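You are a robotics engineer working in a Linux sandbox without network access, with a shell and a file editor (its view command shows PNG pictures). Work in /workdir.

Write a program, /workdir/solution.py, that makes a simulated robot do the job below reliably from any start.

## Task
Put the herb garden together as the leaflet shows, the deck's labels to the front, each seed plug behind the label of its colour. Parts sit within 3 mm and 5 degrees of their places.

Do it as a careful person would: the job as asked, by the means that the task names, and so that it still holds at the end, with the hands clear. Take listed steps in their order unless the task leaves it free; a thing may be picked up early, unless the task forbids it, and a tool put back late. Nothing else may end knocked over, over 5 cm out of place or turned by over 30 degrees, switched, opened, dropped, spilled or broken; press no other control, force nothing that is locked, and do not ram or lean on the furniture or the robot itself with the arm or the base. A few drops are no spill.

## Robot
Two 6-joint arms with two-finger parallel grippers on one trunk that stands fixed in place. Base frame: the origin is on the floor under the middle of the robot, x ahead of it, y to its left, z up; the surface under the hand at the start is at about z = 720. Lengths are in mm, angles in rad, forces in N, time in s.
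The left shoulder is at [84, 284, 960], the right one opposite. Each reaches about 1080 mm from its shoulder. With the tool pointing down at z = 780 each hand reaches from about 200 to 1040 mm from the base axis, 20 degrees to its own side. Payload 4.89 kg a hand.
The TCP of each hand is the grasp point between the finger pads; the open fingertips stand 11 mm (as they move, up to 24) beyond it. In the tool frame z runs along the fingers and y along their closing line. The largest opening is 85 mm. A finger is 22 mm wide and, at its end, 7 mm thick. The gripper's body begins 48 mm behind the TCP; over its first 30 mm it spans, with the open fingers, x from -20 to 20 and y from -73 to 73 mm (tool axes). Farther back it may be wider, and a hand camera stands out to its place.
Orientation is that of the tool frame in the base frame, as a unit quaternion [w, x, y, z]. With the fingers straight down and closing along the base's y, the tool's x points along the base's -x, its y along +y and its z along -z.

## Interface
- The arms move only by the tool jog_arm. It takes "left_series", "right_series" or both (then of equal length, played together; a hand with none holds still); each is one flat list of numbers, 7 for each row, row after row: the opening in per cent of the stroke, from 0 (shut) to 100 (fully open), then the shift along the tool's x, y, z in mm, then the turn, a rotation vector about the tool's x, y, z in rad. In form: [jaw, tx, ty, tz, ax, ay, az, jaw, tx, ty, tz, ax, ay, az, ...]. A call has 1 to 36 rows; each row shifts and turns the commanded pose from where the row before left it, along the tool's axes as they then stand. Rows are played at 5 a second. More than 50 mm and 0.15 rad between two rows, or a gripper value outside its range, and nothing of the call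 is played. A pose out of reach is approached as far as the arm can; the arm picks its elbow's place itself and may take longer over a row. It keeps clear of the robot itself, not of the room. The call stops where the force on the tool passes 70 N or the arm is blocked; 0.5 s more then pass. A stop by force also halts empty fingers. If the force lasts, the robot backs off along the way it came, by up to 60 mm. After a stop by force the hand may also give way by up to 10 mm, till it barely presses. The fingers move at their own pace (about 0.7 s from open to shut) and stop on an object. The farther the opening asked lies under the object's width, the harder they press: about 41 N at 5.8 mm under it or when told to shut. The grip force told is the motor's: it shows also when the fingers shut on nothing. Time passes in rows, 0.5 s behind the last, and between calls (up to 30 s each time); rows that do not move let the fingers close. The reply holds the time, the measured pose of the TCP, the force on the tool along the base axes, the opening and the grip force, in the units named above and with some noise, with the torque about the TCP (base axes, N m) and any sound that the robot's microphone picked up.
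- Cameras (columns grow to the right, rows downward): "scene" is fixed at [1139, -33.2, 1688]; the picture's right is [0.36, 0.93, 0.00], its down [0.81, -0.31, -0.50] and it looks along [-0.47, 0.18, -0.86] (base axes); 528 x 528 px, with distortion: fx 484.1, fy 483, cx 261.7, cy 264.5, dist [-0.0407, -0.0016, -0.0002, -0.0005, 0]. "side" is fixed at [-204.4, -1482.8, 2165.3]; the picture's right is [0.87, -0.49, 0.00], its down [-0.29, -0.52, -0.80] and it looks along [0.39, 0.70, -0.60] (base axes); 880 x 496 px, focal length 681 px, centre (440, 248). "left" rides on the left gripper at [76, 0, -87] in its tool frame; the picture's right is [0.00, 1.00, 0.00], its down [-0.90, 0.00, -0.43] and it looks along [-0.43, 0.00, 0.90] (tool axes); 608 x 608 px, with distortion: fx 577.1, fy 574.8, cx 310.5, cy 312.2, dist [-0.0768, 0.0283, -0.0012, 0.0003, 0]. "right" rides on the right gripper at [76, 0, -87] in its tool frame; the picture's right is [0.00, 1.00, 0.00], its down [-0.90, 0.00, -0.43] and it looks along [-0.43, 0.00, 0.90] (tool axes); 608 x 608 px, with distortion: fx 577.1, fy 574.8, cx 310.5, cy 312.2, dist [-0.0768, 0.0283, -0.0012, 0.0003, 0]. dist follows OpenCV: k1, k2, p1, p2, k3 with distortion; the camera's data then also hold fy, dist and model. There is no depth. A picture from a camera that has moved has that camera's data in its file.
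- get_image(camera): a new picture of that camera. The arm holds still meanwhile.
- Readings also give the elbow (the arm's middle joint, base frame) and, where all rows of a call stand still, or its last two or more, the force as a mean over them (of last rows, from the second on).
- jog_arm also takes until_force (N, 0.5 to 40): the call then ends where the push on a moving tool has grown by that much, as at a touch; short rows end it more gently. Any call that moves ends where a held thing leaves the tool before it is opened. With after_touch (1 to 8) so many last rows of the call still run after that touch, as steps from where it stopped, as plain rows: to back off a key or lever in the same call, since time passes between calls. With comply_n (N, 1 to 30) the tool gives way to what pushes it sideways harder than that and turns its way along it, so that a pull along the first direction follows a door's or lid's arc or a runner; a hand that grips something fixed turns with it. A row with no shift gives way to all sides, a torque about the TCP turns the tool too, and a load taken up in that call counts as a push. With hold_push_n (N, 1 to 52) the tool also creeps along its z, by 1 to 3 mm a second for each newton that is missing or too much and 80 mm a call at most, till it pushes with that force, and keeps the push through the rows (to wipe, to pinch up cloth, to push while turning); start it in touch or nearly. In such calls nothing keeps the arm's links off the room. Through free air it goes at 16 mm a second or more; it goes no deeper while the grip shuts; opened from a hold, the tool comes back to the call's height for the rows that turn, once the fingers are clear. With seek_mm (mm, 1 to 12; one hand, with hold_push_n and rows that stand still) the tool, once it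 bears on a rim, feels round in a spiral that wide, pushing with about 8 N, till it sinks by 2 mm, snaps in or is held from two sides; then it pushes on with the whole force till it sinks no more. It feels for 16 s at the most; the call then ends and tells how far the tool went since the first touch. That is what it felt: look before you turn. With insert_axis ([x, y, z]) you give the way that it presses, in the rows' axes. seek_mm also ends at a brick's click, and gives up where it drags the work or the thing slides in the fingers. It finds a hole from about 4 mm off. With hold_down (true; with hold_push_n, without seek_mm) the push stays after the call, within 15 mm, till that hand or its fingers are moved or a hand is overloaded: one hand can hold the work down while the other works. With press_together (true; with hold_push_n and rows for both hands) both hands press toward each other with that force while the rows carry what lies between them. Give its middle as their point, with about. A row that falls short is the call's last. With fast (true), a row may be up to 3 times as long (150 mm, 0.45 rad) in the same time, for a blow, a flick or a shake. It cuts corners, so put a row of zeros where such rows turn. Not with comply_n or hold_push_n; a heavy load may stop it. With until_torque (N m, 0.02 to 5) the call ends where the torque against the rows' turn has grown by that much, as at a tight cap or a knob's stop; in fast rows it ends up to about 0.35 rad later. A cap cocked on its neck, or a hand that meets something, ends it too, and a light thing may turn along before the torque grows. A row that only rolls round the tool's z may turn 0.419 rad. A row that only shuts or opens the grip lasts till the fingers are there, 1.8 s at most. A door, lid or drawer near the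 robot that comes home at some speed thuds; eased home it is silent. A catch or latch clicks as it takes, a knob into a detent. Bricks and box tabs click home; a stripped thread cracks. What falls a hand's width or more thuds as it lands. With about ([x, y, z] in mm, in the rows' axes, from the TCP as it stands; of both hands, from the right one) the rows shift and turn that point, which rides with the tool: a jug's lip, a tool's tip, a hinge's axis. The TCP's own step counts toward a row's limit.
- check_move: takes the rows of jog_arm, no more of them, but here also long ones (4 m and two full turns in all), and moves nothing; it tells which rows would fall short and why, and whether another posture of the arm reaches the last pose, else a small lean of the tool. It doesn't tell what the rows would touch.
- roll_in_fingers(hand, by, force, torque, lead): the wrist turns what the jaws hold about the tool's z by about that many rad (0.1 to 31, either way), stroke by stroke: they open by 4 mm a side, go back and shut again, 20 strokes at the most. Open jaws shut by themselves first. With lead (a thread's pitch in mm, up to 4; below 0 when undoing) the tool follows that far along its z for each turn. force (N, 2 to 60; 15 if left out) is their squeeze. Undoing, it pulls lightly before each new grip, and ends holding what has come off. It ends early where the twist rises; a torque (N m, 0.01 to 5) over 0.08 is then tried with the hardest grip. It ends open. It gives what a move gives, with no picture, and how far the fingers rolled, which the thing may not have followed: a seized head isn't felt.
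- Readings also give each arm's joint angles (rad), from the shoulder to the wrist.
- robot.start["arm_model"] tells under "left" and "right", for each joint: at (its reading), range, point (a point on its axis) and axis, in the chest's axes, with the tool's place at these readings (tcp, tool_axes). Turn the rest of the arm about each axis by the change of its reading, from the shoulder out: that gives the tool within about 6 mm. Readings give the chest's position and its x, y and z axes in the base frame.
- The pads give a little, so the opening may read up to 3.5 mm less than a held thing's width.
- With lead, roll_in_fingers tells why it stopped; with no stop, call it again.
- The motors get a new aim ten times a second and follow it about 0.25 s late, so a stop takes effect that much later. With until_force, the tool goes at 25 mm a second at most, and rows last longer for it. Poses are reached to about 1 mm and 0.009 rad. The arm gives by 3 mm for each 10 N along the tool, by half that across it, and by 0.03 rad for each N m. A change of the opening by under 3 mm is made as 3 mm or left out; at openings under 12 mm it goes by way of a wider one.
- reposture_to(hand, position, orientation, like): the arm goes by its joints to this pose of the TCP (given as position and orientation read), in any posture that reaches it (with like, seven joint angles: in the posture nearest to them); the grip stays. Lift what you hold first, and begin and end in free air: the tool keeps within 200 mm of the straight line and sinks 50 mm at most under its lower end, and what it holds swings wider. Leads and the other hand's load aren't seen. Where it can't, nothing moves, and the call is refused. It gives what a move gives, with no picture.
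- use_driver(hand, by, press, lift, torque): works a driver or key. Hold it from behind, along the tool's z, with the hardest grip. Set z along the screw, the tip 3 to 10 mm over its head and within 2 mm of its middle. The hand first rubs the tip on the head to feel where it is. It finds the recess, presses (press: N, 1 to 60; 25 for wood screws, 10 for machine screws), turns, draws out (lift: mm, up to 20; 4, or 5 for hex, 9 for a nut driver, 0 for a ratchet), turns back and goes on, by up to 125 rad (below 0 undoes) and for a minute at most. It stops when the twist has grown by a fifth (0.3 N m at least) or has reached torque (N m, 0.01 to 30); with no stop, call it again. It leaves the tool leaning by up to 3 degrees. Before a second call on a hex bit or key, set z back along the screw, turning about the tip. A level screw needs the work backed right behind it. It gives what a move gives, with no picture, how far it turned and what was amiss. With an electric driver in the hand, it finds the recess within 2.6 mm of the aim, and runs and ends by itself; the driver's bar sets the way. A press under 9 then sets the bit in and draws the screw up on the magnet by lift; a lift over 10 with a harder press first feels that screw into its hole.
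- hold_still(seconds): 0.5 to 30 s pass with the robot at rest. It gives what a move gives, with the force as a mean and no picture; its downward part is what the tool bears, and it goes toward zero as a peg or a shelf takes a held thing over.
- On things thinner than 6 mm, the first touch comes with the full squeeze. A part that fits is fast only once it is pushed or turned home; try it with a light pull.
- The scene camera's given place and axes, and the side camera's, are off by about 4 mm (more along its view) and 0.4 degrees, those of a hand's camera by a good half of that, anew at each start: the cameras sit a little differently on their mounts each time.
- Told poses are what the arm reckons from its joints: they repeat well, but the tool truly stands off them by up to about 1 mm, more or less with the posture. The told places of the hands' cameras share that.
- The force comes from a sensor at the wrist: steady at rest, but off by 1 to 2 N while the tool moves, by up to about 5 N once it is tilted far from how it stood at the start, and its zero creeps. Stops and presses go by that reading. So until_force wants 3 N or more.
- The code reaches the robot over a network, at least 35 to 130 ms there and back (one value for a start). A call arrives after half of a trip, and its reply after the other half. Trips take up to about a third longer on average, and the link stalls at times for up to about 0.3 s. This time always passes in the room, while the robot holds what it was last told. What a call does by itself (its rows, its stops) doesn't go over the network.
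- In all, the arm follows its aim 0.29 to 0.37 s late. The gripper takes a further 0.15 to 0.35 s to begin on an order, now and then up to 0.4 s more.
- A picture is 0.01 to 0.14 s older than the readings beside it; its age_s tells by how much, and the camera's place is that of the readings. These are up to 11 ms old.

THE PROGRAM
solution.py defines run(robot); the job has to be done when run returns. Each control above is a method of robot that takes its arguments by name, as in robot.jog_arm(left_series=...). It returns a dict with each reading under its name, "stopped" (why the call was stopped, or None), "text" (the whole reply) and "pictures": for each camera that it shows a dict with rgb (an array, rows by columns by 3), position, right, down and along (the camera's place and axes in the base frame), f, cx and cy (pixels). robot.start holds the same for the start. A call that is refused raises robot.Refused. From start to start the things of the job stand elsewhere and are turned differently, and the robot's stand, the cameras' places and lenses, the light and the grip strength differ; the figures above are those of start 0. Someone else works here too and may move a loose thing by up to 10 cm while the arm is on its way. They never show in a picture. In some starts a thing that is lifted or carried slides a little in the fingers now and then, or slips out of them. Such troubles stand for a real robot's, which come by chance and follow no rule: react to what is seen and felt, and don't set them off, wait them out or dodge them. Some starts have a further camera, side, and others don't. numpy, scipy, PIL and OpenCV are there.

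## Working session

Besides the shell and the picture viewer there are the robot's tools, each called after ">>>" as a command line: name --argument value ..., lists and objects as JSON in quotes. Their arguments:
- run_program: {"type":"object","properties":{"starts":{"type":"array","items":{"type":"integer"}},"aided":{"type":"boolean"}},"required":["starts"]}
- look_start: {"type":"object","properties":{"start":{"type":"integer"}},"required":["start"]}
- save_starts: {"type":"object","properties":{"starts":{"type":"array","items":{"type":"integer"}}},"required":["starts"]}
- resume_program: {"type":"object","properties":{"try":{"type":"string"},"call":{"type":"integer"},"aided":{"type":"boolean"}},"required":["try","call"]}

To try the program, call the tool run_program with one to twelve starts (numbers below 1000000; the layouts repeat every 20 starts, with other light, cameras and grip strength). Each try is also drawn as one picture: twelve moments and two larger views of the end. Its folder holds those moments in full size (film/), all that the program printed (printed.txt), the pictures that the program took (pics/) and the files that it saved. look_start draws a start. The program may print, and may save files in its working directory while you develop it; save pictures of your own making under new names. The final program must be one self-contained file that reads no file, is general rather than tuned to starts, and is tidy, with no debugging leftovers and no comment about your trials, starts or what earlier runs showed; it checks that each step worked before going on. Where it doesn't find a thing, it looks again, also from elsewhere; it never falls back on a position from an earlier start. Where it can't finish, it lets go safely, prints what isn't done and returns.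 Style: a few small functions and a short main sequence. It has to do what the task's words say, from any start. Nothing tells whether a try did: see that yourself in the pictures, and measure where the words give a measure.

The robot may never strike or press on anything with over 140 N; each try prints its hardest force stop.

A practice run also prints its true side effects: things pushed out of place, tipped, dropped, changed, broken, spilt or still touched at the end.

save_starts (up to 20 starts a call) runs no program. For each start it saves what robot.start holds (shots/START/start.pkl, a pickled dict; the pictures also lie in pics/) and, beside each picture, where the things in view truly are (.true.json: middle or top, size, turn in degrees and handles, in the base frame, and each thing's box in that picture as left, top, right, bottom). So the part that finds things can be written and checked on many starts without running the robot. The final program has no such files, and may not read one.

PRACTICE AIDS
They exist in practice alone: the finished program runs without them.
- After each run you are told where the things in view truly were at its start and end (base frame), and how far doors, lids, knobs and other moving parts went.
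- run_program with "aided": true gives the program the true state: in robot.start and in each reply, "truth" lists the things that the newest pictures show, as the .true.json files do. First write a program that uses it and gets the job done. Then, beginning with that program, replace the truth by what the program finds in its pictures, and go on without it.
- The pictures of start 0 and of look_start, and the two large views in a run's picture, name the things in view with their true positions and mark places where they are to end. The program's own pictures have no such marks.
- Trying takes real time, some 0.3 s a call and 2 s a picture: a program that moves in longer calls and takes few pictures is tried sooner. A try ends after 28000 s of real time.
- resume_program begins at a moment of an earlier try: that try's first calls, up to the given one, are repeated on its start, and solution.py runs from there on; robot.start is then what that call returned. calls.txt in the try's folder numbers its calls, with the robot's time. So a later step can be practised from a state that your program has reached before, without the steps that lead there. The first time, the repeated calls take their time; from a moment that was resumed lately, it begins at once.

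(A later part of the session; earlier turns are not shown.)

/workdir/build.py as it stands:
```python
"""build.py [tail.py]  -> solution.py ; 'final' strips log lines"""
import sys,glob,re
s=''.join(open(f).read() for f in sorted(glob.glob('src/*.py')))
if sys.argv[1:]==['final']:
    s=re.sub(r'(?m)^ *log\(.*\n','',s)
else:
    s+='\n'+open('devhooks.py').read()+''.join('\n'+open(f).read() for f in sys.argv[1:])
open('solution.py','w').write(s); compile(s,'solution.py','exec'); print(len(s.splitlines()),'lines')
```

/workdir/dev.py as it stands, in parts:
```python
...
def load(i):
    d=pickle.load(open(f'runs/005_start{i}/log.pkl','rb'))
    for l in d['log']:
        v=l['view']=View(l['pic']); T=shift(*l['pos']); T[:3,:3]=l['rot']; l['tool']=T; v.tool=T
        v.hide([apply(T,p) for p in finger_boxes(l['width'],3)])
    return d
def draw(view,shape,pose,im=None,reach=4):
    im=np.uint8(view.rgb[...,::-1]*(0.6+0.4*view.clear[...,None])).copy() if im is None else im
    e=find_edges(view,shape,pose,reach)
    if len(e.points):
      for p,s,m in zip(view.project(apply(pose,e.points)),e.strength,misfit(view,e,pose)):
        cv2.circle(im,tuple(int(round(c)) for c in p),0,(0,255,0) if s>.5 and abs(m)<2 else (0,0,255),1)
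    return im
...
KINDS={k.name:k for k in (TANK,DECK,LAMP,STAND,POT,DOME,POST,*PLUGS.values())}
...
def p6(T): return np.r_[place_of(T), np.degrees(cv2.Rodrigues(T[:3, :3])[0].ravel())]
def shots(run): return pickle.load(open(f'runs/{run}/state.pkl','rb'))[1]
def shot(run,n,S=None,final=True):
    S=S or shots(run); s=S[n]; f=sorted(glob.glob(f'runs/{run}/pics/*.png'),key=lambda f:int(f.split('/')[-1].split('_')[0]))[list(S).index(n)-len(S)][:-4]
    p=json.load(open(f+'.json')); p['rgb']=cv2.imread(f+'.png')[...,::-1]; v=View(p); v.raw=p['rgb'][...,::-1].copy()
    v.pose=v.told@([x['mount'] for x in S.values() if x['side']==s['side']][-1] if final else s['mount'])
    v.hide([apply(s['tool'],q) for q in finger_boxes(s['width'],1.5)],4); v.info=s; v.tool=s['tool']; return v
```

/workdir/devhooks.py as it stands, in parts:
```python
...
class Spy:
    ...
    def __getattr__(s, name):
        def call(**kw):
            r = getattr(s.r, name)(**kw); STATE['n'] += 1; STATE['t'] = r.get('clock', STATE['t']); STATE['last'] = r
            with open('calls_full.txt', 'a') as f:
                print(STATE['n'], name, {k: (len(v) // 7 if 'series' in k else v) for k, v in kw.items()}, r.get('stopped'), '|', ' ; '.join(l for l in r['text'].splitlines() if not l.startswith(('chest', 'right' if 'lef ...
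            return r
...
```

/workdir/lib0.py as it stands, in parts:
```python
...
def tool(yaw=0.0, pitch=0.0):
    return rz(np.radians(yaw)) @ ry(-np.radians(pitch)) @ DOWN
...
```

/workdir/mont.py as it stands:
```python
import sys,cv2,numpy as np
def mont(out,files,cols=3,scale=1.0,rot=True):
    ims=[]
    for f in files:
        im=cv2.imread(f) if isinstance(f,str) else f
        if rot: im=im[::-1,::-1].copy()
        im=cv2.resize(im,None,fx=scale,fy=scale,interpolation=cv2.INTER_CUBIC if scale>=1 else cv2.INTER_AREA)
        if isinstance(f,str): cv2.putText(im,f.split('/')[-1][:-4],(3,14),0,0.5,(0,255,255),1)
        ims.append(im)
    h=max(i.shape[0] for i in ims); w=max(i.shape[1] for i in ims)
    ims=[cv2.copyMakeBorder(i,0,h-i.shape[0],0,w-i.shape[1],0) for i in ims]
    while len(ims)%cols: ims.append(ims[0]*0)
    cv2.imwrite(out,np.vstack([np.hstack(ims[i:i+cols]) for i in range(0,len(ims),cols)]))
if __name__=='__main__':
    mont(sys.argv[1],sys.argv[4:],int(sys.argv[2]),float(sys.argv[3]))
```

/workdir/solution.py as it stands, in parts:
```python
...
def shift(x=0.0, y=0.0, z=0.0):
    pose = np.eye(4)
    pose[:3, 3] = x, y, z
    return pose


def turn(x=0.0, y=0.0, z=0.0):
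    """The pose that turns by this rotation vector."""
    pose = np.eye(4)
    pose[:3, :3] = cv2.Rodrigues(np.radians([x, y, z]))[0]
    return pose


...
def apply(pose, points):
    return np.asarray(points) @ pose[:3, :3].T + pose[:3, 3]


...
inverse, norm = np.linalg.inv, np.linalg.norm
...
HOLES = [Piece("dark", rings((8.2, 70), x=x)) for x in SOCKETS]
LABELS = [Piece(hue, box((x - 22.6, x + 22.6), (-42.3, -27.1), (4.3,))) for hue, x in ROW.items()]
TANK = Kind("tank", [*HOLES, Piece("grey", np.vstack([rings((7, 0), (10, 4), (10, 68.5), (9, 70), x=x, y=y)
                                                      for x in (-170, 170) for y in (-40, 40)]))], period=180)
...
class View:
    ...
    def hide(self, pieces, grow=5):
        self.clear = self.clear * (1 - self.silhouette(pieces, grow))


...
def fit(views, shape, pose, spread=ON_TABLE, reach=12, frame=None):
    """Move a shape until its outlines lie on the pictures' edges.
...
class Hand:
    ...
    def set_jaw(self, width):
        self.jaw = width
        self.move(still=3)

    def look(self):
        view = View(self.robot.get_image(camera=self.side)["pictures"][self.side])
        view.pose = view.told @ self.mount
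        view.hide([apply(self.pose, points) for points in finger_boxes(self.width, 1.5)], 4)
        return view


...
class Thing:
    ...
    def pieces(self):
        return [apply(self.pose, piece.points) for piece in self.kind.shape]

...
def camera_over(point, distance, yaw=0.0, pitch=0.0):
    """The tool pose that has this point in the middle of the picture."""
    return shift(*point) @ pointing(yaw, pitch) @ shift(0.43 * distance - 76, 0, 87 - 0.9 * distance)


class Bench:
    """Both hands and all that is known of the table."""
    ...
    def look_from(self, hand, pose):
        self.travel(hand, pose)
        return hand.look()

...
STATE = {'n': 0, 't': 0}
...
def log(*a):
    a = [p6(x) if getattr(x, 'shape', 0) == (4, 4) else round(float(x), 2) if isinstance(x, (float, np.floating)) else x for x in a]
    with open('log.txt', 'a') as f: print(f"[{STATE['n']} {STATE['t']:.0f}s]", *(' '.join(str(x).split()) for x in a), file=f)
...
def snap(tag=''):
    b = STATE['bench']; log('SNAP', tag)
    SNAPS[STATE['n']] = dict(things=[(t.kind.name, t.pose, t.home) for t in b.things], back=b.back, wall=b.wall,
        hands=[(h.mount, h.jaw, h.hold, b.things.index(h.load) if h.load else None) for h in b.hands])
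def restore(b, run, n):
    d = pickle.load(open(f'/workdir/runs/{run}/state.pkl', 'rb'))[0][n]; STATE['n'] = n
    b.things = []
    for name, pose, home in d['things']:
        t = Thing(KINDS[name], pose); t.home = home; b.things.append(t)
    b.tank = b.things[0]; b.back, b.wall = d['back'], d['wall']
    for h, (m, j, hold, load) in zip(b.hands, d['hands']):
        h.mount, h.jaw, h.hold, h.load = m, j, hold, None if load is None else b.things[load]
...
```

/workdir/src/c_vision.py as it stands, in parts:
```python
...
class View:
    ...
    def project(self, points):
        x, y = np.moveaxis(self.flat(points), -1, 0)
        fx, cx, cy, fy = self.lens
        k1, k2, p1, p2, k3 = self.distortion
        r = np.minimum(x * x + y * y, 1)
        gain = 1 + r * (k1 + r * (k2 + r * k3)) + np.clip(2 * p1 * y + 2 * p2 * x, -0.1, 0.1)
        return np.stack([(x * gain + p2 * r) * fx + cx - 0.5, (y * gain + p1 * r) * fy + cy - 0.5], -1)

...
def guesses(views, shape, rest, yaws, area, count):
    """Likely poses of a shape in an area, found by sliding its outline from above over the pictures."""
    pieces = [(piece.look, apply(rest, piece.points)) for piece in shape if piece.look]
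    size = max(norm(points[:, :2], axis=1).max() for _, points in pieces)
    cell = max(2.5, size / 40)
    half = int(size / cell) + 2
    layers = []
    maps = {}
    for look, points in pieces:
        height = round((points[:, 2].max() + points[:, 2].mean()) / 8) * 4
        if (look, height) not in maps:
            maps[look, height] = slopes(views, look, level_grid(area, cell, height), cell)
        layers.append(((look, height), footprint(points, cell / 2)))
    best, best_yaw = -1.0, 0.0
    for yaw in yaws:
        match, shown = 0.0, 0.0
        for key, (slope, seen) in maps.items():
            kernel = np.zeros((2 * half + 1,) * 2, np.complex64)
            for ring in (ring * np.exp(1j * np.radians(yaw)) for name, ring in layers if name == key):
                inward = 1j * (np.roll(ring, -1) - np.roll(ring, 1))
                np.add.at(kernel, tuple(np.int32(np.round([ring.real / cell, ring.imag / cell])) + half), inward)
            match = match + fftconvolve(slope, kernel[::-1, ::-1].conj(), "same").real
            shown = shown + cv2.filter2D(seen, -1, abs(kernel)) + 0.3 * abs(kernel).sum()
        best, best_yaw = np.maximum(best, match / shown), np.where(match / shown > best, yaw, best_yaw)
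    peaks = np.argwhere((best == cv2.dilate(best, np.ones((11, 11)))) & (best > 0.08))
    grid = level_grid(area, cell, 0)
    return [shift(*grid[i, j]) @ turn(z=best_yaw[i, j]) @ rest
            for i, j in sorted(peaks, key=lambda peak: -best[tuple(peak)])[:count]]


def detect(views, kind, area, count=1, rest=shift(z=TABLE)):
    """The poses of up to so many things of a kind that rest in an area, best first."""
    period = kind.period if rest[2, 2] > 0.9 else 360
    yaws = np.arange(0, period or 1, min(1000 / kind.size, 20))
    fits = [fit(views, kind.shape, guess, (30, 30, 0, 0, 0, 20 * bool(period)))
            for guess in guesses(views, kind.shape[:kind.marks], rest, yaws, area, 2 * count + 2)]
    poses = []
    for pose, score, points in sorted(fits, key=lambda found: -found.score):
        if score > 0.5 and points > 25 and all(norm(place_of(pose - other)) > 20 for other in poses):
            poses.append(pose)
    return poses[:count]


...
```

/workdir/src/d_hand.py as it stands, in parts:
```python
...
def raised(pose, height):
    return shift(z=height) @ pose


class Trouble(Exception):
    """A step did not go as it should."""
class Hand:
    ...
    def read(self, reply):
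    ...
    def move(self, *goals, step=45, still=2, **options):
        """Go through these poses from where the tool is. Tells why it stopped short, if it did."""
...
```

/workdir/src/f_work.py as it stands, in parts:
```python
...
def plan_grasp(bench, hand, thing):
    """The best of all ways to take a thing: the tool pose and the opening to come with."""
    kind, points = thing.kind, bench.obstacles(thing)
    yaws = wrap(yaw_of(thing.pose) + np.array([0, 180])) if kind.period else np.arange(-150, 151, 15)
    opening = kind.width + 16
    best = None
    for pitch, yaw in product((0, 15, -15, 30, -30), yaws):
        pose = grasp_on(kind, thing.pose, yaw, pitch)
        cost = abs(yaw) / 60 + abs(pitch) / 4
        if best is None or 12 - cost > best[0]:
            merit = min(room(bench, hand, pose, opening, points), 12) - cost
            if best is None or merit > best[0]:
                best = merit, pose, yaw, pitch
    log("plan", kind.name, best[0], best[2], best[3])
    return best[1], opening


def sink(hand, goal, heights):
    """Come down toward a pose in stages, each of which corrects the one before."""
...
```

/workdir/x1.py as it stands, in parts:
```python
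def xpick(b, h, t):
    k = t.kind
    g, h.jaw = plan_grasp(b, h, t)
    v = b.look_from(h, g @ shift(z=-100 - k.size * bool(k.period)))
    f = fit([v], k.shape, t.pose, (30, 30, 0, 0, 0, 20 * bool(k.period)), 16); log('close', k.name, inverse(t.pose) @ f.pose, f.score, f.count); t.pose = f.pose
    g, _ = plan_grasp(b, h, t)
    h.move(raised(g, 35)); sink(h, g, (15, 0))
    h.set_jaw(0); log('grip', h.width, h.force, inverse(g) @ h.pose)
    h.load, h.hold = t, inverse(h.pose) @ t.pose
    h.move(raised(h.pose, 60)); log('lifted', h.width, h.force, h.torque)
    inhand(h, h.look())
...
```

View /workdir/v/a.png

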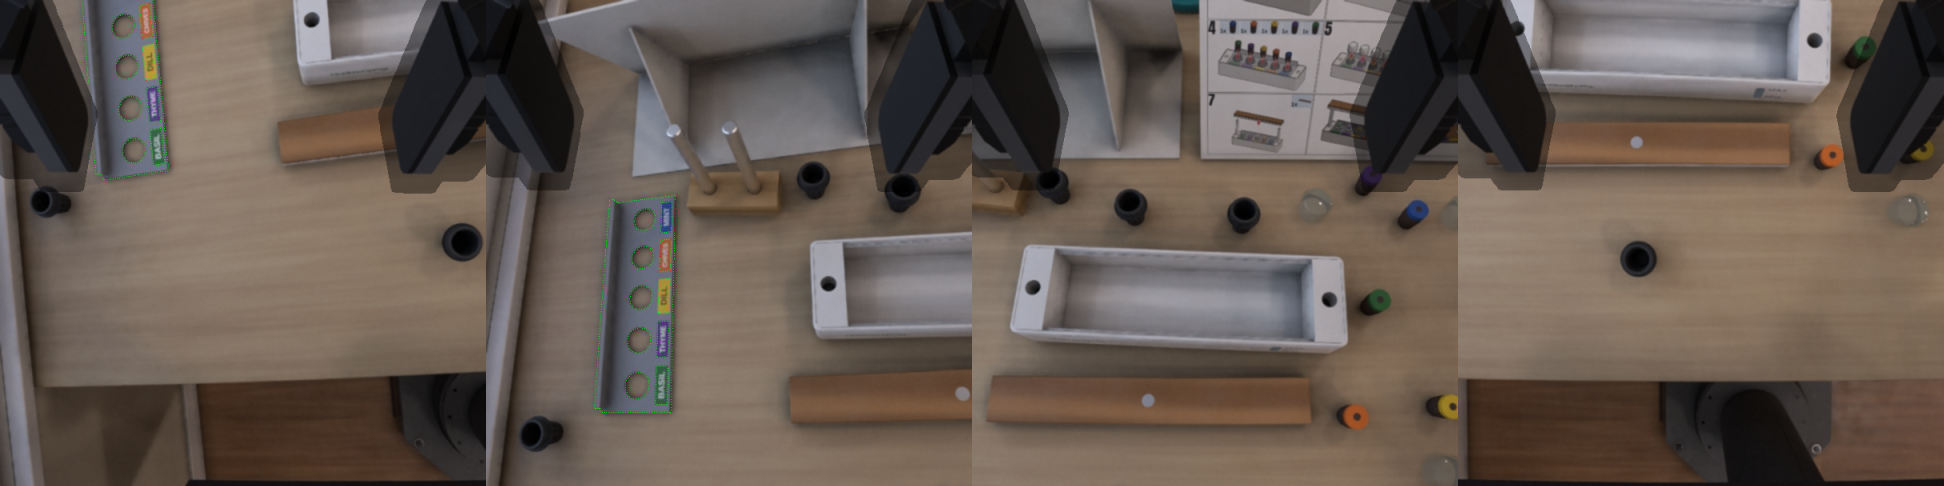

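```bash
cd /workdir && python3 - <<'E'
import pickle; c=pickle.load(open('cal.pkl','rb')); print(c[0,'left'].round(2),c[0,'right'].round(2))
def sub(f,a,b):
    s=open(f).read(); assert a in s,a; open(f,'w').write(s.replace(a,b))
sub('src/c_vision.py','points > 25','points > 1.8 * kind.size')
sub('src/c_vision.py','0.3 * abs(kernel).sum()','0.6 * abs(kernel).sum()')
sub('src/c_vision.py','(best > 0.08)','(best > 0.06)')
sub('src/b_parts.py','marks=3','marks=None')
sub('x1.py',"f.score, f.count); t.pose = f.pose\n    g, _","f.score, f.count); t.pose = f.pose; assert f.score > .5\n    g, _")
sub('x1.py',"h.move(raised(g, 35)); sink(h, g, (15, 0))","assert not h.move(raised(g, 35)); assert not sink(h, g, (15, 0))")
sub('src/f_work.py','    return best[1], opening','    if best[0] < -12:\n        raise Trouble(f"there is no room to take the {kind.name}")\n    return best[1], opening')
sub('devhooks.py',"' ; '.join(l for l","' ; '.join(l.replace('left_', '').replace('right_', '') for l")
sub('devhooks.py',"and 'elbow' not in l","and 'elbow' not in l and 'orientation' not in l and 'stops so' not in l")
E
cat > ed.py <<'E'
def sub(f,a,b):
    import glob
    f=f if '.' in f else glob.glob(f'/workdir/src/{f}_*.py')[0]
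    s=open(f).read(); assert a in s,(f,a); open(f,'w').write(s.replace(a,b))
E
python3 build.py x1.py
```

```text
[ 0.76  1.17 -3.77 -0.11 -0.16 -0.19] [-0.27 -1.23  1.99  0.06 -0.01 -0.01]
726 lines
```

>>> run_program --starts '[0]' --aided true

```text
start 0: the program ran to its end; ended at 118 s after 63 calls; force stops 0; side effects: none; picture: runs/007_start0/film.png
truly, at the start (base frame, mm): herb garden tank middle [677.0, 182.0, 755.0], turned -92.0 degrees; planting deck middle [700.0, 589.0, 733.0], turned 0.0 degrees; net pot middle [786.0, 108.0, 745.0], turned -152.0 degrees; green seed plug middle [676.0, -46.0, 742.0], turned -15.0 degrees; grow dome middle [489.0, -106.0, 736.0], turned 158.0 degrees; net pot middle [431.0, 213.0, 745.0], turned -80.0 degrees; purple seed plug middle [839.0, -57.0, 742.0], turned 26.0 degrees; grow dome middle [683.0, -200.0, 736.0], turned -106.0 degrees; net pot middle [828.0, 350.0, 745.0], turned 173.0 degrees; yellow seed plug middle [558.0, -111.0, 742.0], turned 51.0 degrees; grow dome middle [596.0, -249.0, 736.0], turned -147.0 degrees; net pot middle [532.0, 701.0, 745.0], turned -141.0 degrees; orange seed plug middle [550.0, -6.0, 742.0], turned -52.0 degrees; grow dome middle [798.0, -178.0, 736.0], turned 93.0 degrees; net pot middle [797.0, 248.0, 745.0], turned -80.0 degrees; blue seed plug middle [791.0, -109.0, 742.0], turned 38.0 degrees
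truly, at the end (base frame, mm): herb garden tank middle [677.0, 182.0, 755.0], turned -92.0 degrees; planting deck middle [676.0, 182.0, 765.0], turned -92.0 degrees; net pot middle [786.0, 108.0, 745.0], turned -152.0 degrees; green seed plug middle [676.0, -46.0, 742.0], turned -15.0 degrees; grow dome middle [489.0, -106.0, 736.0], turned 158.0 degrees; net pot middle [431.0, 213.0, 745.0], turned -80.0 degrees; purple seed plug middle [839.0, -57.0, 742.0], turned 26.0 degrees; grow dome middle [683.0, -200.0, 736.0], turned -106.0 degrees; net pot middle [828.0, 350.0, 745.0], turned 173.0 degrees; yellow seed plug middle [558.0, -111.0, 742.0], turned 51.0 degrees; grow dome middle [596.0, -249.0, 736.0], turned -147.0 degrees; net pot middle [532.0, 701.0, 745.0], turned -141.0 degrees; orange seed plug middle [550.0, -6.0, 742.0], turned -52.0 degrees; grow dome middle [798.0, -178.0, 736.0], turned 93.0 degrees; net pot middle [797.0, 248.0, 745.0], turned -80.0 degrees; blue seed plug middle [791.0, -109.0, 742.0], turned 38.0 degrees
```

```bash
cd /workdir; cat runs/007_start0/log.txt | grep -v '^\[39.*\(plug\|dome\)'
```

```text
[28 44s] calibrate left [ 0.69 1.06 -2.62 -0.15 -0.15 -0.18 -1.46 -1.47 0. 0. 0. -0.01] 1.0
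[39 64s] calibrate right [-0.3 -1.32 3.15 0.04 0. -0.05 1.22 0.51 0. 0. 0. -0.3 ] 1.0
[39 64s] tank [676.45 182.58 720. 0. 0. -92.52]
[39 64s] deck [699.9 588.59 720. 0. 0. -0.05]
[39 64s] lamp [567.08 217. 720. 0. 0. 89.9 ]
[39 64s] pot [430.6 212.27 720. 0. 0. 0. ]
[39 64s] pot [784.03 108.09 720. 0. 0. 0. ]
[39 64s] pot [827.51 349.47 720. 0. 0. 0. ]
[39 64s] pot [795.36 247.52 720. 0. 0. 0. ]
[39 64s] pot [531.64 699.58 720. 0. 0. 0. ]
[39 64s] 883.5 747
[39 64s] SNAP survey
[39 64s] plan deck 12.0 -0.05 0
[42 83s] close deck [0.5 0.17 0. 0. 0. 0.1 ] 0.98 594
[42 83s] plan deck 12.0 0.05 0
[44 87s] sink 15 [ 0.37 0.54 -0.23 0.11 0.11 -0.07] [0. 0.5 0.5] None
[45 88s] sink 0 [-0.73 0.44 -0.13 0.11 0.11 -0.07] [0.4 0.8 0.3] None
[46 90s] grip 6.0 [0.4 0.4 0.6] [-0.73 0.44 -0.13 -0. 0. -0.07]
[47 92s] lifted 6.0 [-0.3 0.4 -1.6] [-0.01 -0.05 -0.03]
[48 92s] inhand [ 1.01 0.18 -1.23 -0.76 -2.39 -0.25] 0.67 436
[48 92s] SNAP deck held
[50 96s] inhand [-0.32 4.38 2.3 4.21 2.2 0.59] 0.46 423
[51 98s] sink 25 [ 0.69 1.22 -0.58 -0.05 0.5 0.02] [ 0.9 -0.5 -0.5] None
[52 100s] sink 12 [-0.56 -0.98 -0.09 0.2 0.42 0.01] [1.1 1.1 0.7] None
[53 100s] inhand [ 0.55 -1.31 1.71 0.33 -1.66 -1.14] 0.56 429
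[54 101s] sink 7 [ 0.05 0.37 -0.92 0.51 0.09 -0. ] [ 0.3 -1.1 3.2] None
[54 101s] SNAP over tank
[55 103s] insert stopped in row 6 (left hand): the force on the tool changed by as much as was asked; the commanded pose now lies on the row's line, as far along as the tool got [-0.33 0.81 -5.49 0.59 0.01 -0.01] [0.8 0.1 1.6] [0. 0.3 0. ]
[56 105s] rest [-0.04 0.82 -5.8 0.27 -0.15 -0.01] [-1. 1. 4.] [0.34 0.4 0.01]
[57 105s] inhand [-1.15 1.93 2.18 4.34 3.25 0.49] 0.37 432
[63 117s] deck in tank [ 0.78 -7.34 37.99 -37.24 0.12 0.12] 0.49
[63 117s] SNAP deck done
```

```bash
cd /workdir && cat > show.py <<'E'
"""show.py run cols scale n1 n2 ... : pictures by my call number, with the load drawn"""
from dev import *
r=sys.argv[1]; S=shots(r); ims=[]
for a in sys.argv[4:]:
    n=int(a.rstrip('d')); v=shot(r,n,S); im=v.raw
    if a.endswith('d'):
        for name,P,home in v.info['things']: im=draw(v,KINDS[name].shape,P,im)
    im=im[::-1,::-1].copy(); cv2.putText(im,str(n),(280,600),0,0.8,(0,255,255),2); ims.append(im)
mont('v/a.png',ims,int(sys.argv[2]),float(sys.argv[3]),False)
E
python3 show.py 007_start0 3 1 48d 50d 53 57 61 63
```

```text
(no output)
```

View /workdir/v/a.png

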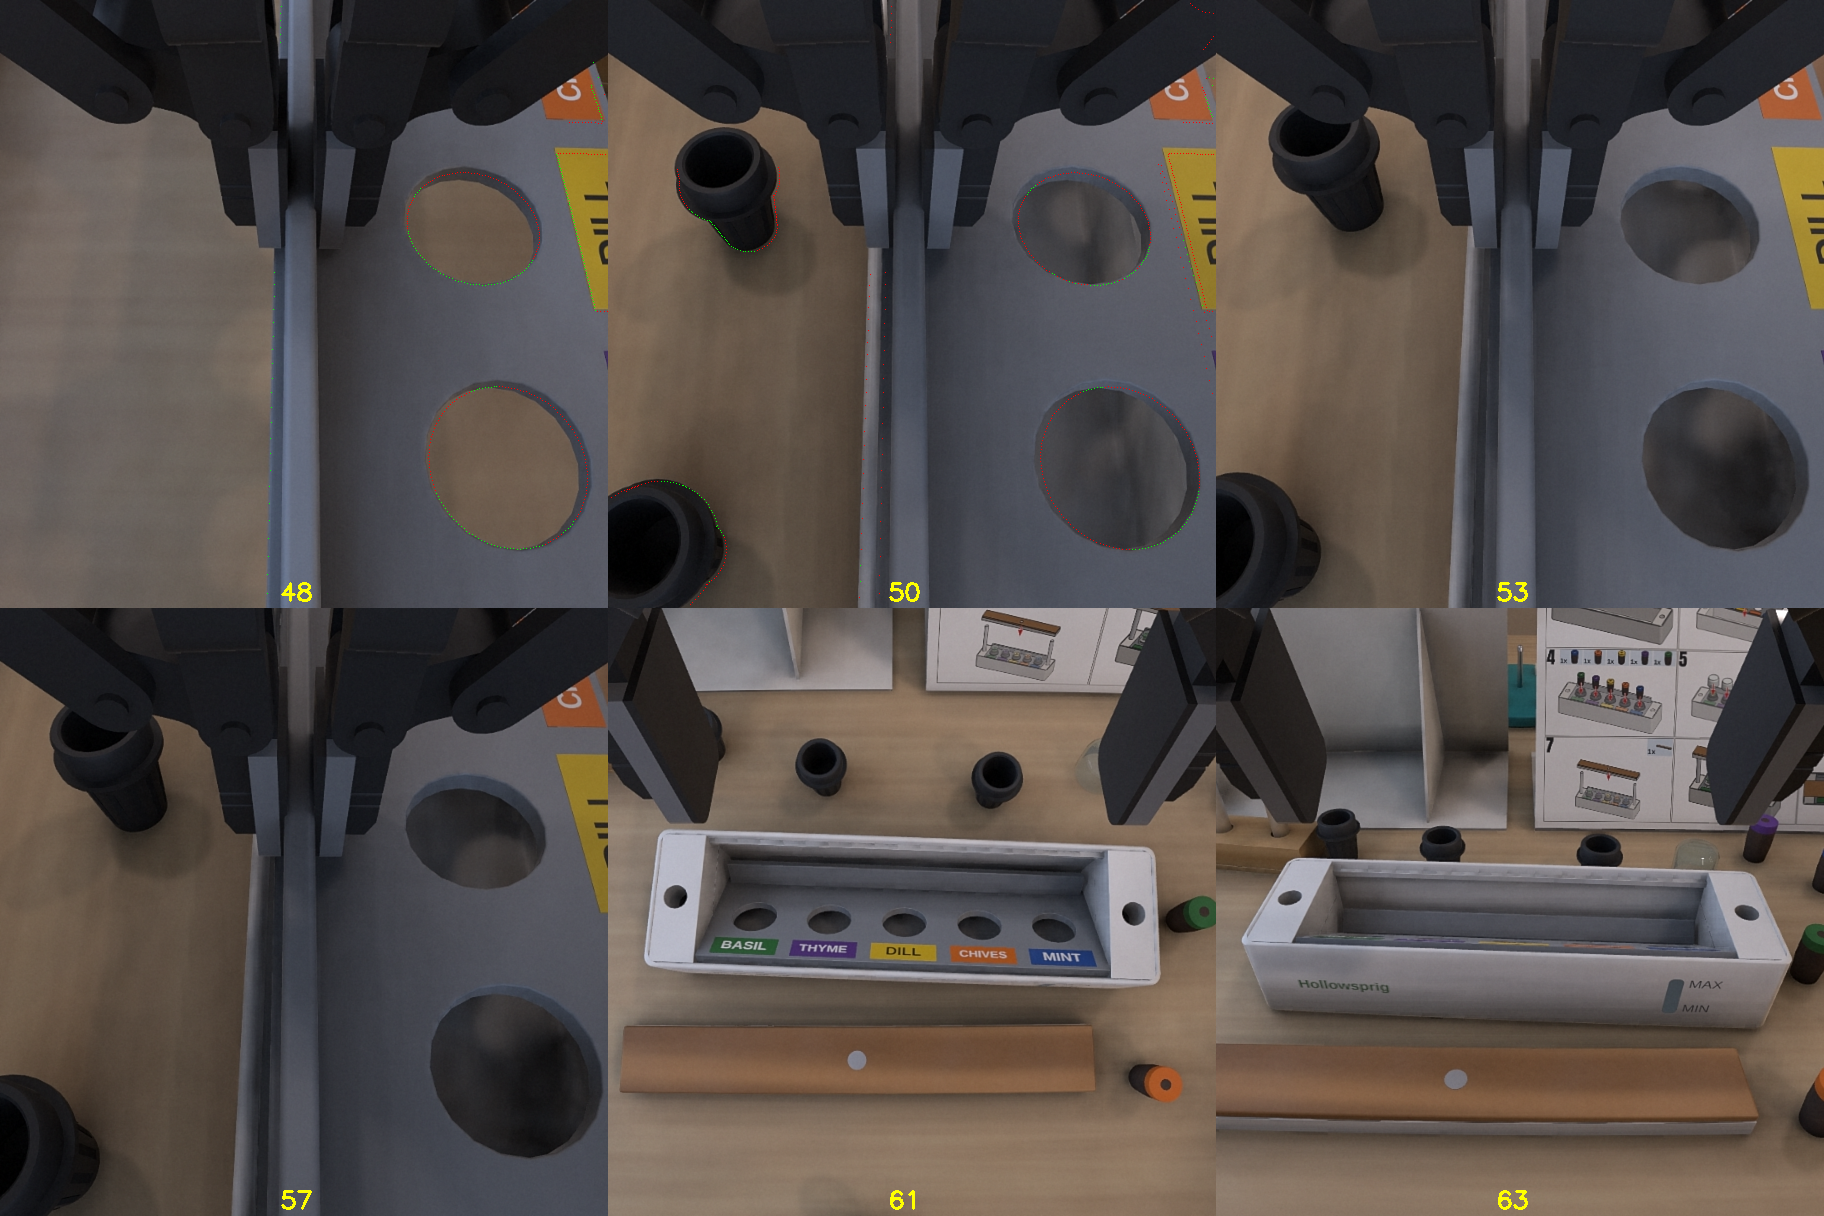

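```bash
cd /workdir
cat > x2.py <<'E'
def inhand(h, v, shape=None):
    f = fit([v], shape or h.load.kind.shape, h.pose @ h.hold, (2, 0.3, 2, 0, 3, 0), 16, h.pose @ shift(z=15))
    log('inhand', inverse(h.pose) @ f.pose @ inverse(h.hold), f.score, f.count); return inverse(h.pose) @ f.pose
@guarded
def run(robot):
    b = Bench(robot); restore(b, '007_start0', 48)
    h = b.left; t = h.load; home = shift(z=66)
    g = b.tank.pose @ home @ inverse(h.hold)
    vs = [b.look_from(h, b.tank.pose @ shift(x, -90, 170) @ inverse(h.hold)) for x in (-130, 190)]
    for v in vs: v.hide([apply(v.pose @ inverse(vs[-1].pose), p) for p in t.pieces()]); inhand(h, vs[-1], LABELS)
    f = fit(vs, HOLES, b.tank.pose); log('tank', inverse(b.tank.pose) @ f.pose, f.score, f.count); b.tank.pose = f.pose
    rel = lambda: inverse(b.tank.pose) @ t.pose
    for off in ((0, 0, 0), (2, 0, 0), (0, 2, 0), (0, -2, 0), (-1.5, -1.5, 0.5), (0, 0, 0)):
        g = b.tank.pose @ shift(*off[:2]) @ turn(z=off[2]) @ home @ inverse(h.hold)
        h.move(raised(g, 35))
        for up in (20, 12, 7): h.move(raised(g, up))
        log('OFF', off, rel())
        s = h.move(raised(g, -4), step=1.5, until_force=5); log(' insert', bool(s), rel(), h.force, h.torque)
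        s = h.move(still=5, hold_push_n=12); log(' push', s, rel(), h.force, h.torque)
        if off != (0, 0, 0) or rel()[2, 3] > 67.2:
            s = h.move(still=3, hold_push_n=12, seek_mm=5); log(' seek', s, rel(), h.force, h.torque)
            log('   ', [l for l in STATE['last']['text'].splitlines() if not l.startswith(('left_', 'right_', 'chest', 'clock'))])
        inhand(h, h.look(), LABELS)
    h.load = None; h.set_jaw(20); h.move(raised(h.pose, 50)); h.jaw = 85
    vs = [b.look_from(h, camera_over(apply(b.tank.pose, (0, 0, 70)), 400, 0, p)) for p in (-15, 25)]
    f = fit(vs, TANK.shape, b.tank.pose); log('tank', inverse(b.tank.pose) @ f.pose, f.score); b.tank.pose = f.pose
    f = fit(vs, LABELS, b.tank.pose @ home, (5, 5, 5, 5, 5, 5)); log('deck in tank', inverse(b.tank.pose) @ f.pose, f.score); t.pose = f.pose; t.home = inverse(b.tank.pose) @ f.pose
    snap('deck done')
E
python3 build.py x2.py
```

```text
721 lines
```

>>> resume_program --try "007_start0" --call 48 --aided true

```text
start 0: the program ran to its end; ended at 249 s after 58 calls; force stops 0; side effects: none; picture: runs/008_start0/film.png
truly, at the start (base frame, mm): herb garden tank middle [677.0, 182.0, 755.0], turned -92.0 degrees; planting deck middle [700.0, 589.0, 733.0], turned 0.0 degrees; net pot middle [786.0, 108.0, 745.0], turned -152.0 degrees; green seed plug middle [676.0, -46.0, 742.0], turned -15.0 degrees; grow dome middle [489.0, -106.0, 736.0], turned 158.0 degrees; net pot middle [431.0, 213.0, 745.0], turned -80.0 degrees; purple seed plug middle [839.0, -57.0, 742.0], turned 26.0 degrees; grow dome middle [683.0, -200.0, 736.0], turned -106.0 degrees; net pot middle [828.0, 350.0, 745.0], turned 173.0 degrees; yellow seed plug middle [558.0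, -111.0, 742.0], turned 51.0 degrees; grow dome middle [596.0, -249.0, 736.0], turned -147.0 degrees; net pot middle [532.0, 701.0, 745.0], turned -141.0 degrees; orange seed plug middle [550.0, -6.0, 742.0], turned -52.0 degrees; grow dome middle [798.0, -178.0, 736.0], turned 93.0 degrees; net pot middle [797.0, 248.0, 745.0], turned -80.0 degrees; blue seed plug middle [791.0, -109.0, 742.0], turned 38.0 degrees
truly, at the end (base frame, mm): herb garden tank middle [677.0, 187.0, 755.0], turned -93.0 degrees; planting deck middle [685.0, 185.0, 803.0], turned -94.0 degrees; net pot middle [786.0, 108.0, 745.0], turned -152.0 degrees; green seed plug middle [676.0, -46.0, 742.0], turned -15.0 degrees; grow dome middle [489.0, -106.0, 736.0], turned 158.0 degrees; net pot middle [431.0, 213.0, 745.0], turned -80.0 degrees; purple seed plug middle [839.0, -57.0, 742.0], turned 26.0 degrees; grow dome middle [683.0, -200.0, 736.0], turned -106.0 degrees; net pot middle [828.0, 350.0, 745.0], turned 173.0 degrees; yellow seed plug middle [558.0, -111.0, 742.0], turned 51.0 degrees; grow dome middle [596.0, -249.0, 736.0], turned -147.0 degrees; net pot middle [532.0, 701.0, 745.0], turned -141.0 degrees; orange seed plug middle [550.0, -6.0, 742.0], turned -52.0 degrees; grow dome middle [798.0, -178.0, 736.0], turned 93.0 degrees; net pot middle [797.0, 248.0, 745.0], turned -80.0 degrees; blue seed plug middle [791.0, -109.0, 742.0], turned 38.0 degrees
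```

```bash
cd /workdir; cat runs/008*/log.txt
```

```text
[52 99s] inhand [-1.96 0.23 0.57 -0. -0.67 -0. ] 0.91 104
[52 99s] inhand [-0. -0. -0. 0. 0. 0.] 0.0 0
[52 99s] tank [1.6 0.14 0. 0. 0. 0.26] 1.0 86
[56 105s] OFF (0, 0, 0) [-0.58 0.26 72.89 0.16 0. 0.25]
[57 107s] insert True [ 0.22 0.3 70.1 0. 0. 0.25] [0.6 0.5 0.5] [0. 0.19 0.04]
[58 109s] push None [ 0.36 0.46 70.16 -0.08 -0.08 0.25] [-2.5 1.2 12.2] [-0.02 0.25 0.01]
[59 117s] seek stopped in row 3 (left hand): it sank and bears again, or is held from two sides; the commanded pose is now the measured one [-1.75 -1.8 62.77 0.9 -0.39 0.41] [ 0.7 -1. 1.2] [ 0.07 0.04 -0.02]
[59 117s]  ["left joints allow a turn about the tool's z of: [1.571, -4.363]", 'the left tool went since the first touch: [-2.6, 2.9, -6.8]', 'stopped in row 3 (left hand): it sank and bears again, or is held from two sides; the commanded pose is now the measured one']
[60 117s] inhand [-1.36 0.19 -0.21 0. -0.77 0. ] 0.95 104
[64 122s] OFF (2, 0, 0) [ 2.01 0.44 72.77 0.33 -0.16 0.25]
[65 124s] insert True [ 1.89 0.65 70.08 0.17 -0.32 0.25] [0.8 0.1 0.8] [ 0. 0.06 -0.01]
[66 126s] push None [ 1.95 0.58 69.91 0.41 -0.23 0.25] [-2.3 1.1 10.6] [-0.21 0.15 0.01]
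[67 143s] seek stopped in row 3 (left hand): it sank and bears again, or is held from two sides; the commanded pose is now the measured one [-3.55 -5.42 63.17 0.38 1.38 -1.54] [0. 0.7 1.7] [-0.06 -0.13 -0.04]
[67 143s]  ["left joints allow a turn about the tool's z of: [1.571, -4.538]", 'the left tool went since the first touch: [-5.9, 3.8, -6.5]', 'stopped in row 3 (left hand): it sank and bears again, or is held from two sides; the commanded pose is now the measured one']
[68 143s] inhand [-1.57 0.19 -0.4 0. -1.76 0. ] 0.94 104
[72 148s] OFF (0, 2, 0) [-0.1 2.69 72.9 0. -0.16 0.08]
[73 150s] insert True [-0.13 1.74 69.37 0.06 0.89 0.08] [0.3 0.1 1.1] [0.21 0.01 0. ]
[74 152s] push None [-0.11 2.08 69.19 0.31 0.65 0.08] [-1.6 -0.7 10.7] [0.55 0.15 0.04]
[75 168s] seek None [-6.71 4.08 69.77 -0.81 -0.18 0.73] [-5.4 0.2 7.2] [-0.08 0.27 0.43]
[75 168s]  ["left joints allow a turn about the tool's z of: [1.571, -4.363]", 'the left tool went since the first touch: [3.0, 7.1, -0.5]']
[76 168s] inhand [-2.86 0.16 -1.03 -0. -0.07 0. ] 0.96 100
[80 174s] OFF (0, -2, 0) [ 0.08 -2. 73.4 0. -0.16 0.08]
[81 176s] insert True [ 0.17 -1.6 69.6 0. -0.16 0.08] [0.2 1.2 1.1] [0.01 0.03 0.03]
[82 177s] push None [ 0.14 -1.29 69.6 0. -0.16 -0.08] [0.3 0.8 9.9] [-0.43 0.03 0.16]
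[83 188s] seek stopped in row 3 (left hand): it sank and bears again, or is held from two sides; the commanded pose is now the measured one [-6.2 -5.16 64.07 -0.35 1.13 -1.05] [0.7 0.7 0.9] [-0.11 0.04 0.03]
[83 188s]  ["left joints allow a turn about the tool's z of: [1.571, -4.538]", 'the left tool went since the first touch: [-3.5, 5.0, -5.9]', 'stopped in row 3 (left hand): it sank and bears again, or is held from two sides; the commanded pose is now the measured one']
[84 188s] inhand [-1.96 0.21 0.15 -0. -1.25 0. ] 0.93 103
[88 194s] OFF (-1.5, -1.5, 0.5) [-1.76 -1.33 72.36 -0.08 -0.08 0.41]
[89 196s] insert True [-1.77 -1.36 69.36 0.07 0.57 0.89] [-0.4 0.9 -0.1] [ 0. -0.06 0.04]
[90 198s] push None [-1.77 -1.26 69.36 0.07 0.57 0.89] [-2.9 1.3 10.2] [0.05 0.08 0.03]
[91 214s] seek None [-0.94 -2. 66.13 -0.62 -1.47 -0.08] [-7.1 -2. 8.2] [-0.08 0.39 0.26]
[91 214s]  ["left joints allow a turn about the tool's z of: [1.571, -4.538]", 'the left tool went since the first touch: [-0.4, -0.4, -3.7]']
[92 214s] inhand [-3.04 0.18 0.11 -0. -0.38 0. ] 0.94 95
[96 220s] OFF (0, 0, 0) [-0.34 0.33 72.66 -0.08 -0.08 0.25]
[97 222s] insert True [ 0.38 0.32 69.5 0. 0. -0.24] [0.1 0.2 0.1] [0.14 0. 0.05]
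[98 224s] push None [ 0.38 0.31 69.29 0.16 0. -0.24] [0.3 0.1 9.5] [0.06 0.11 0.03]
[99 236s] seek None [-4.25 7.77 69.45 0.08 0.08 -1.78] [1. 1.2 4.6] [-0.03 -0.05 0.08]
[99 236s]  ["left joints allow a turn about the tool's z of: [1.571, -4.538]", 'the left tool went since the first touch: [7.4, 3.0, 0.0]']
[100 236s] inhand [-1.75 0.19 -0.38 0. -0.85 -0. ] 0.97 104
[106 249s] tank [-5.89 0.69 0. 0. 0. -0.31] 0.88
[106 249s] deck in tank [ 2. 7.08 66.9 -5.73 0.07 -1.36] 0.8
[106 249s] SNAP deck done
```

```bash
cd /workdir && cat > t7.py <<'E'
from dev import *
r='007_start0'; S=shots(r); print(list(S)); P=S[42]['things'][0][1]
for r,ns in(('007_start0',[n for n in S if n<=39]),('008_start0',[50,52])):
  S=shots(r)
  for n in ns:
    v=shot(r,n,S); o=[]
    for h in HOLES:
        f=fit([v],[h],P,(30,30,0,0,0,0),16); o+=[(inverse(P)@f.pose)[:2,3] if f.score>.6 else '-']
    print(n,v.info['side'],p6(inverse(P)@v.pose)[:3],*o)
print(json.load(open('runs/008_start0/pics/000_left.json')))
E
python3 t7.py; python3 show.py 008_start0 3 1 50 52 60; ls shots/0/pics; cat shots/0/pics/000_left.true.json | head -c 600
```

```text
[3, 5, 7, 9, 12, 14, 16, 18, 20, 22, 24, 26, 28, 31, 33, 35, 37, 39, 42, 48, 50, 53, 57, 61, 63]
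3 right [ 521.29 -204.84  555.  ] - -
5 right [516.7  -93.84 555.2 ] - -
7 right [ 207.12 -107.95  554.7 ] - [-0.58  1.04]
9 right [ 210.88 -218.4   555.4 ] - [-0.29  2.48]
12 left [-147.17 -231.67  557.2 ] [ 1.37 -0.66] -
14 left [-151.64 -123.03  557.8 ] [0.81 0.07] -
16 left [  37.48 -115.25  557.92] [ 1.68 -0.13] [1.07 1.38]
18 left [  42.35 -223.27  558.03] - [0.69 0.47]
20 left [ 61.49 -64.78 324.41] - [1.3  1.32]
22 left [103.45 -35.72 216.52] - [1.25 1.39]
24 left [164.46 -68.66 216.62] - [1.13 1.32]
26 left [223.65 -32.75 215.82] - [1.3  1.43]
28 left [268.49 -55.77 325.02] - [0.98 1.32]
31 right [ 61.09 -67.03 319.4 ] - [1.45 1.27]
33 right [104.69 -36.69 213.8 ] - [1.13 1.11]
35 right [165.64 -68.14 215.1 ] - [-0.39  1.56]
37 right [224.04 -30.54 214.2 ] - [-1.56  0.47]
39 right [268.67 -55.2  322.5 ] - [-1.75  0.41]
50 left [-205.06  -50.31  291.12] [ 1.51 -0.6 ] -
52 left [115.66 -49.92 289.92] - [1.68 0.87]
000_left.json
000_left.png
000_left.true.json
000_right.json
000_right.png
000_right.true.json
000_scene.json
000_scene.png
000_scene.true.json
000_side.json
000_side.png
000_side.true.json
{"time_s": 0.0, "things": [{"name": "herb garden tank", "centre": [677.0, 182.0, 755.0], "size": [360.0, 100.0, 70.0], "yaw": -92.0, "tilt": 0, "foot_top_z": [720.0, 790.0], "box": [-9, 64, 259, 259]}, {"name": "planting deck", "centre": [700.0, 589.0, 733.0], "size": [288.0, 91.0, 26.0], "yaw": 0.0, "tilt": 0, "foot_top_z": [720.0, 746.0], "box": [492, -5, 630, 372]}, {"name": "net pot", "centre": [786.0, 108.0, 745.0], "size": [41.0, 41.0, 50.0], "yaw": -152.0, "tilt": 0, "foot_top_z": [720.0, 770.0]}, {"name": "green seed plug", "centre": [676.0, -46.0, 742.0], "size": [25.0, 25.0, 44.0], "Traceback (most recent call last):
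  File "/workdir/t7.py", line 10, in <module>
    print(json.load(open('runs/008_start0/pics/000_left.json')))
                    ~~~~^^^^^^^^^^^^^^^^^^^^^^^^^^^^^^^^^^^^^^
FileNotFoundError: [Errno 2] No such file or directory: 'runs/008_start0/pics/000_left.json'
```

View /workdir/v/a.png

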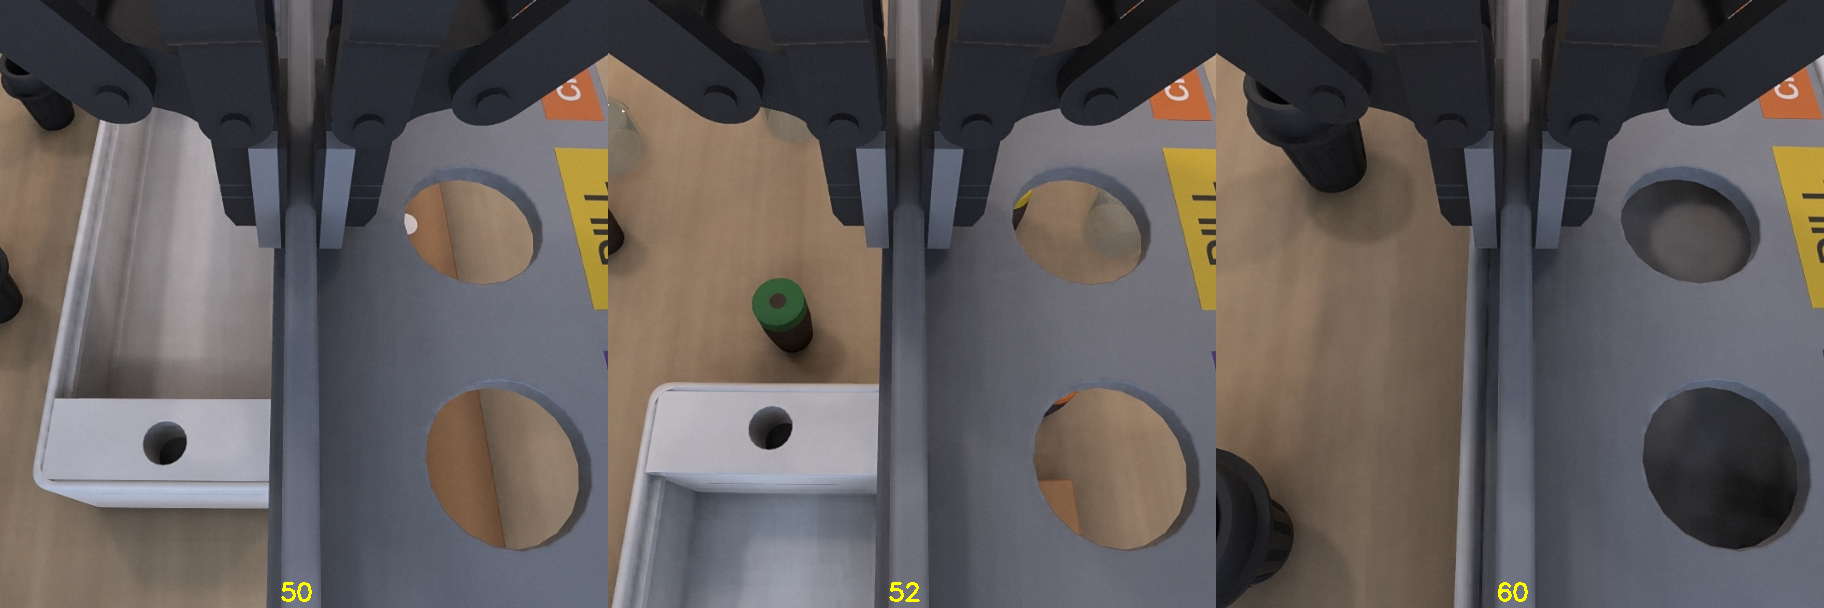

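```bash
cd /workdir && cat >> dev.py <<'E'
def plane(v,P,rx,ry,res,grid=5,gain=1.3):
    X,Y=np.meshgrid(np.arange(rx[0],rx[1],res),np.arange(ry[1],ry[0],-res))
    m=np.float32(v.project(apply(P,np.stack([X,Y,0*X],-1)))); im=cv2.remap(v.raw,m[...,0],m[...,1],cv2.INTER_CUBIC)
    im=(255*(im/255.)**(1/gain)).astype(np.uint8); ov=im.copy()
    xs=range(int(np.ceil(rx[0]/grid))*grid,int(rx[1]),grid); ys=range(int(np.ceil(ry[0]/grid))*grid,int(ry[1]),grid)
    for x in xs: u=int(round((x-rx[0])/res)); cv2.line(ov,(u,0),(u,9999),(0,255,255),1)
    for y in ys: u=int(round((ry[1]-y)/res)); cv2.line(ov,(0,u),(9999,u),(0,255,255),1)
    im=cv2.addWeighted(im,0.8,ov,0.2,0)
    for x in xs: cv2.putText(im,str(x),(int((x-rx[0])/res)+1,10),0,0.35,(0,0,255),1)
    for y in ys: cv2.putText(im,str(y),(1,int((ry[1]-y)/res)-1),0,0.35,(0,0,255),1)
    return im
E
cat > t7.py <<'E'
from dev import *
S=shots('008_start0'); T=S[60]['things'][0][1]
a=shot('008_start0',50,S); b=shot('008_start0',52,S); c=shot('008_start0',60,S)
D=b.tool@b.info['hold']; print(p6(b.info['hold']))
ims=[plane(b,T@shift(z=70),(130,185),(-5,55),.1),plane(a,T@shift(z=70),(-185,-130),(-5,55),.1),plane(b,D@shift(z=4),(-80,30),(-45,50),.15)]
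mont('v/a.png',ims,3,0.9,False)
E
python3 t7.py
```

```text
[   0.77  -40.44   31.      0.11 -180.      0.  ]
```

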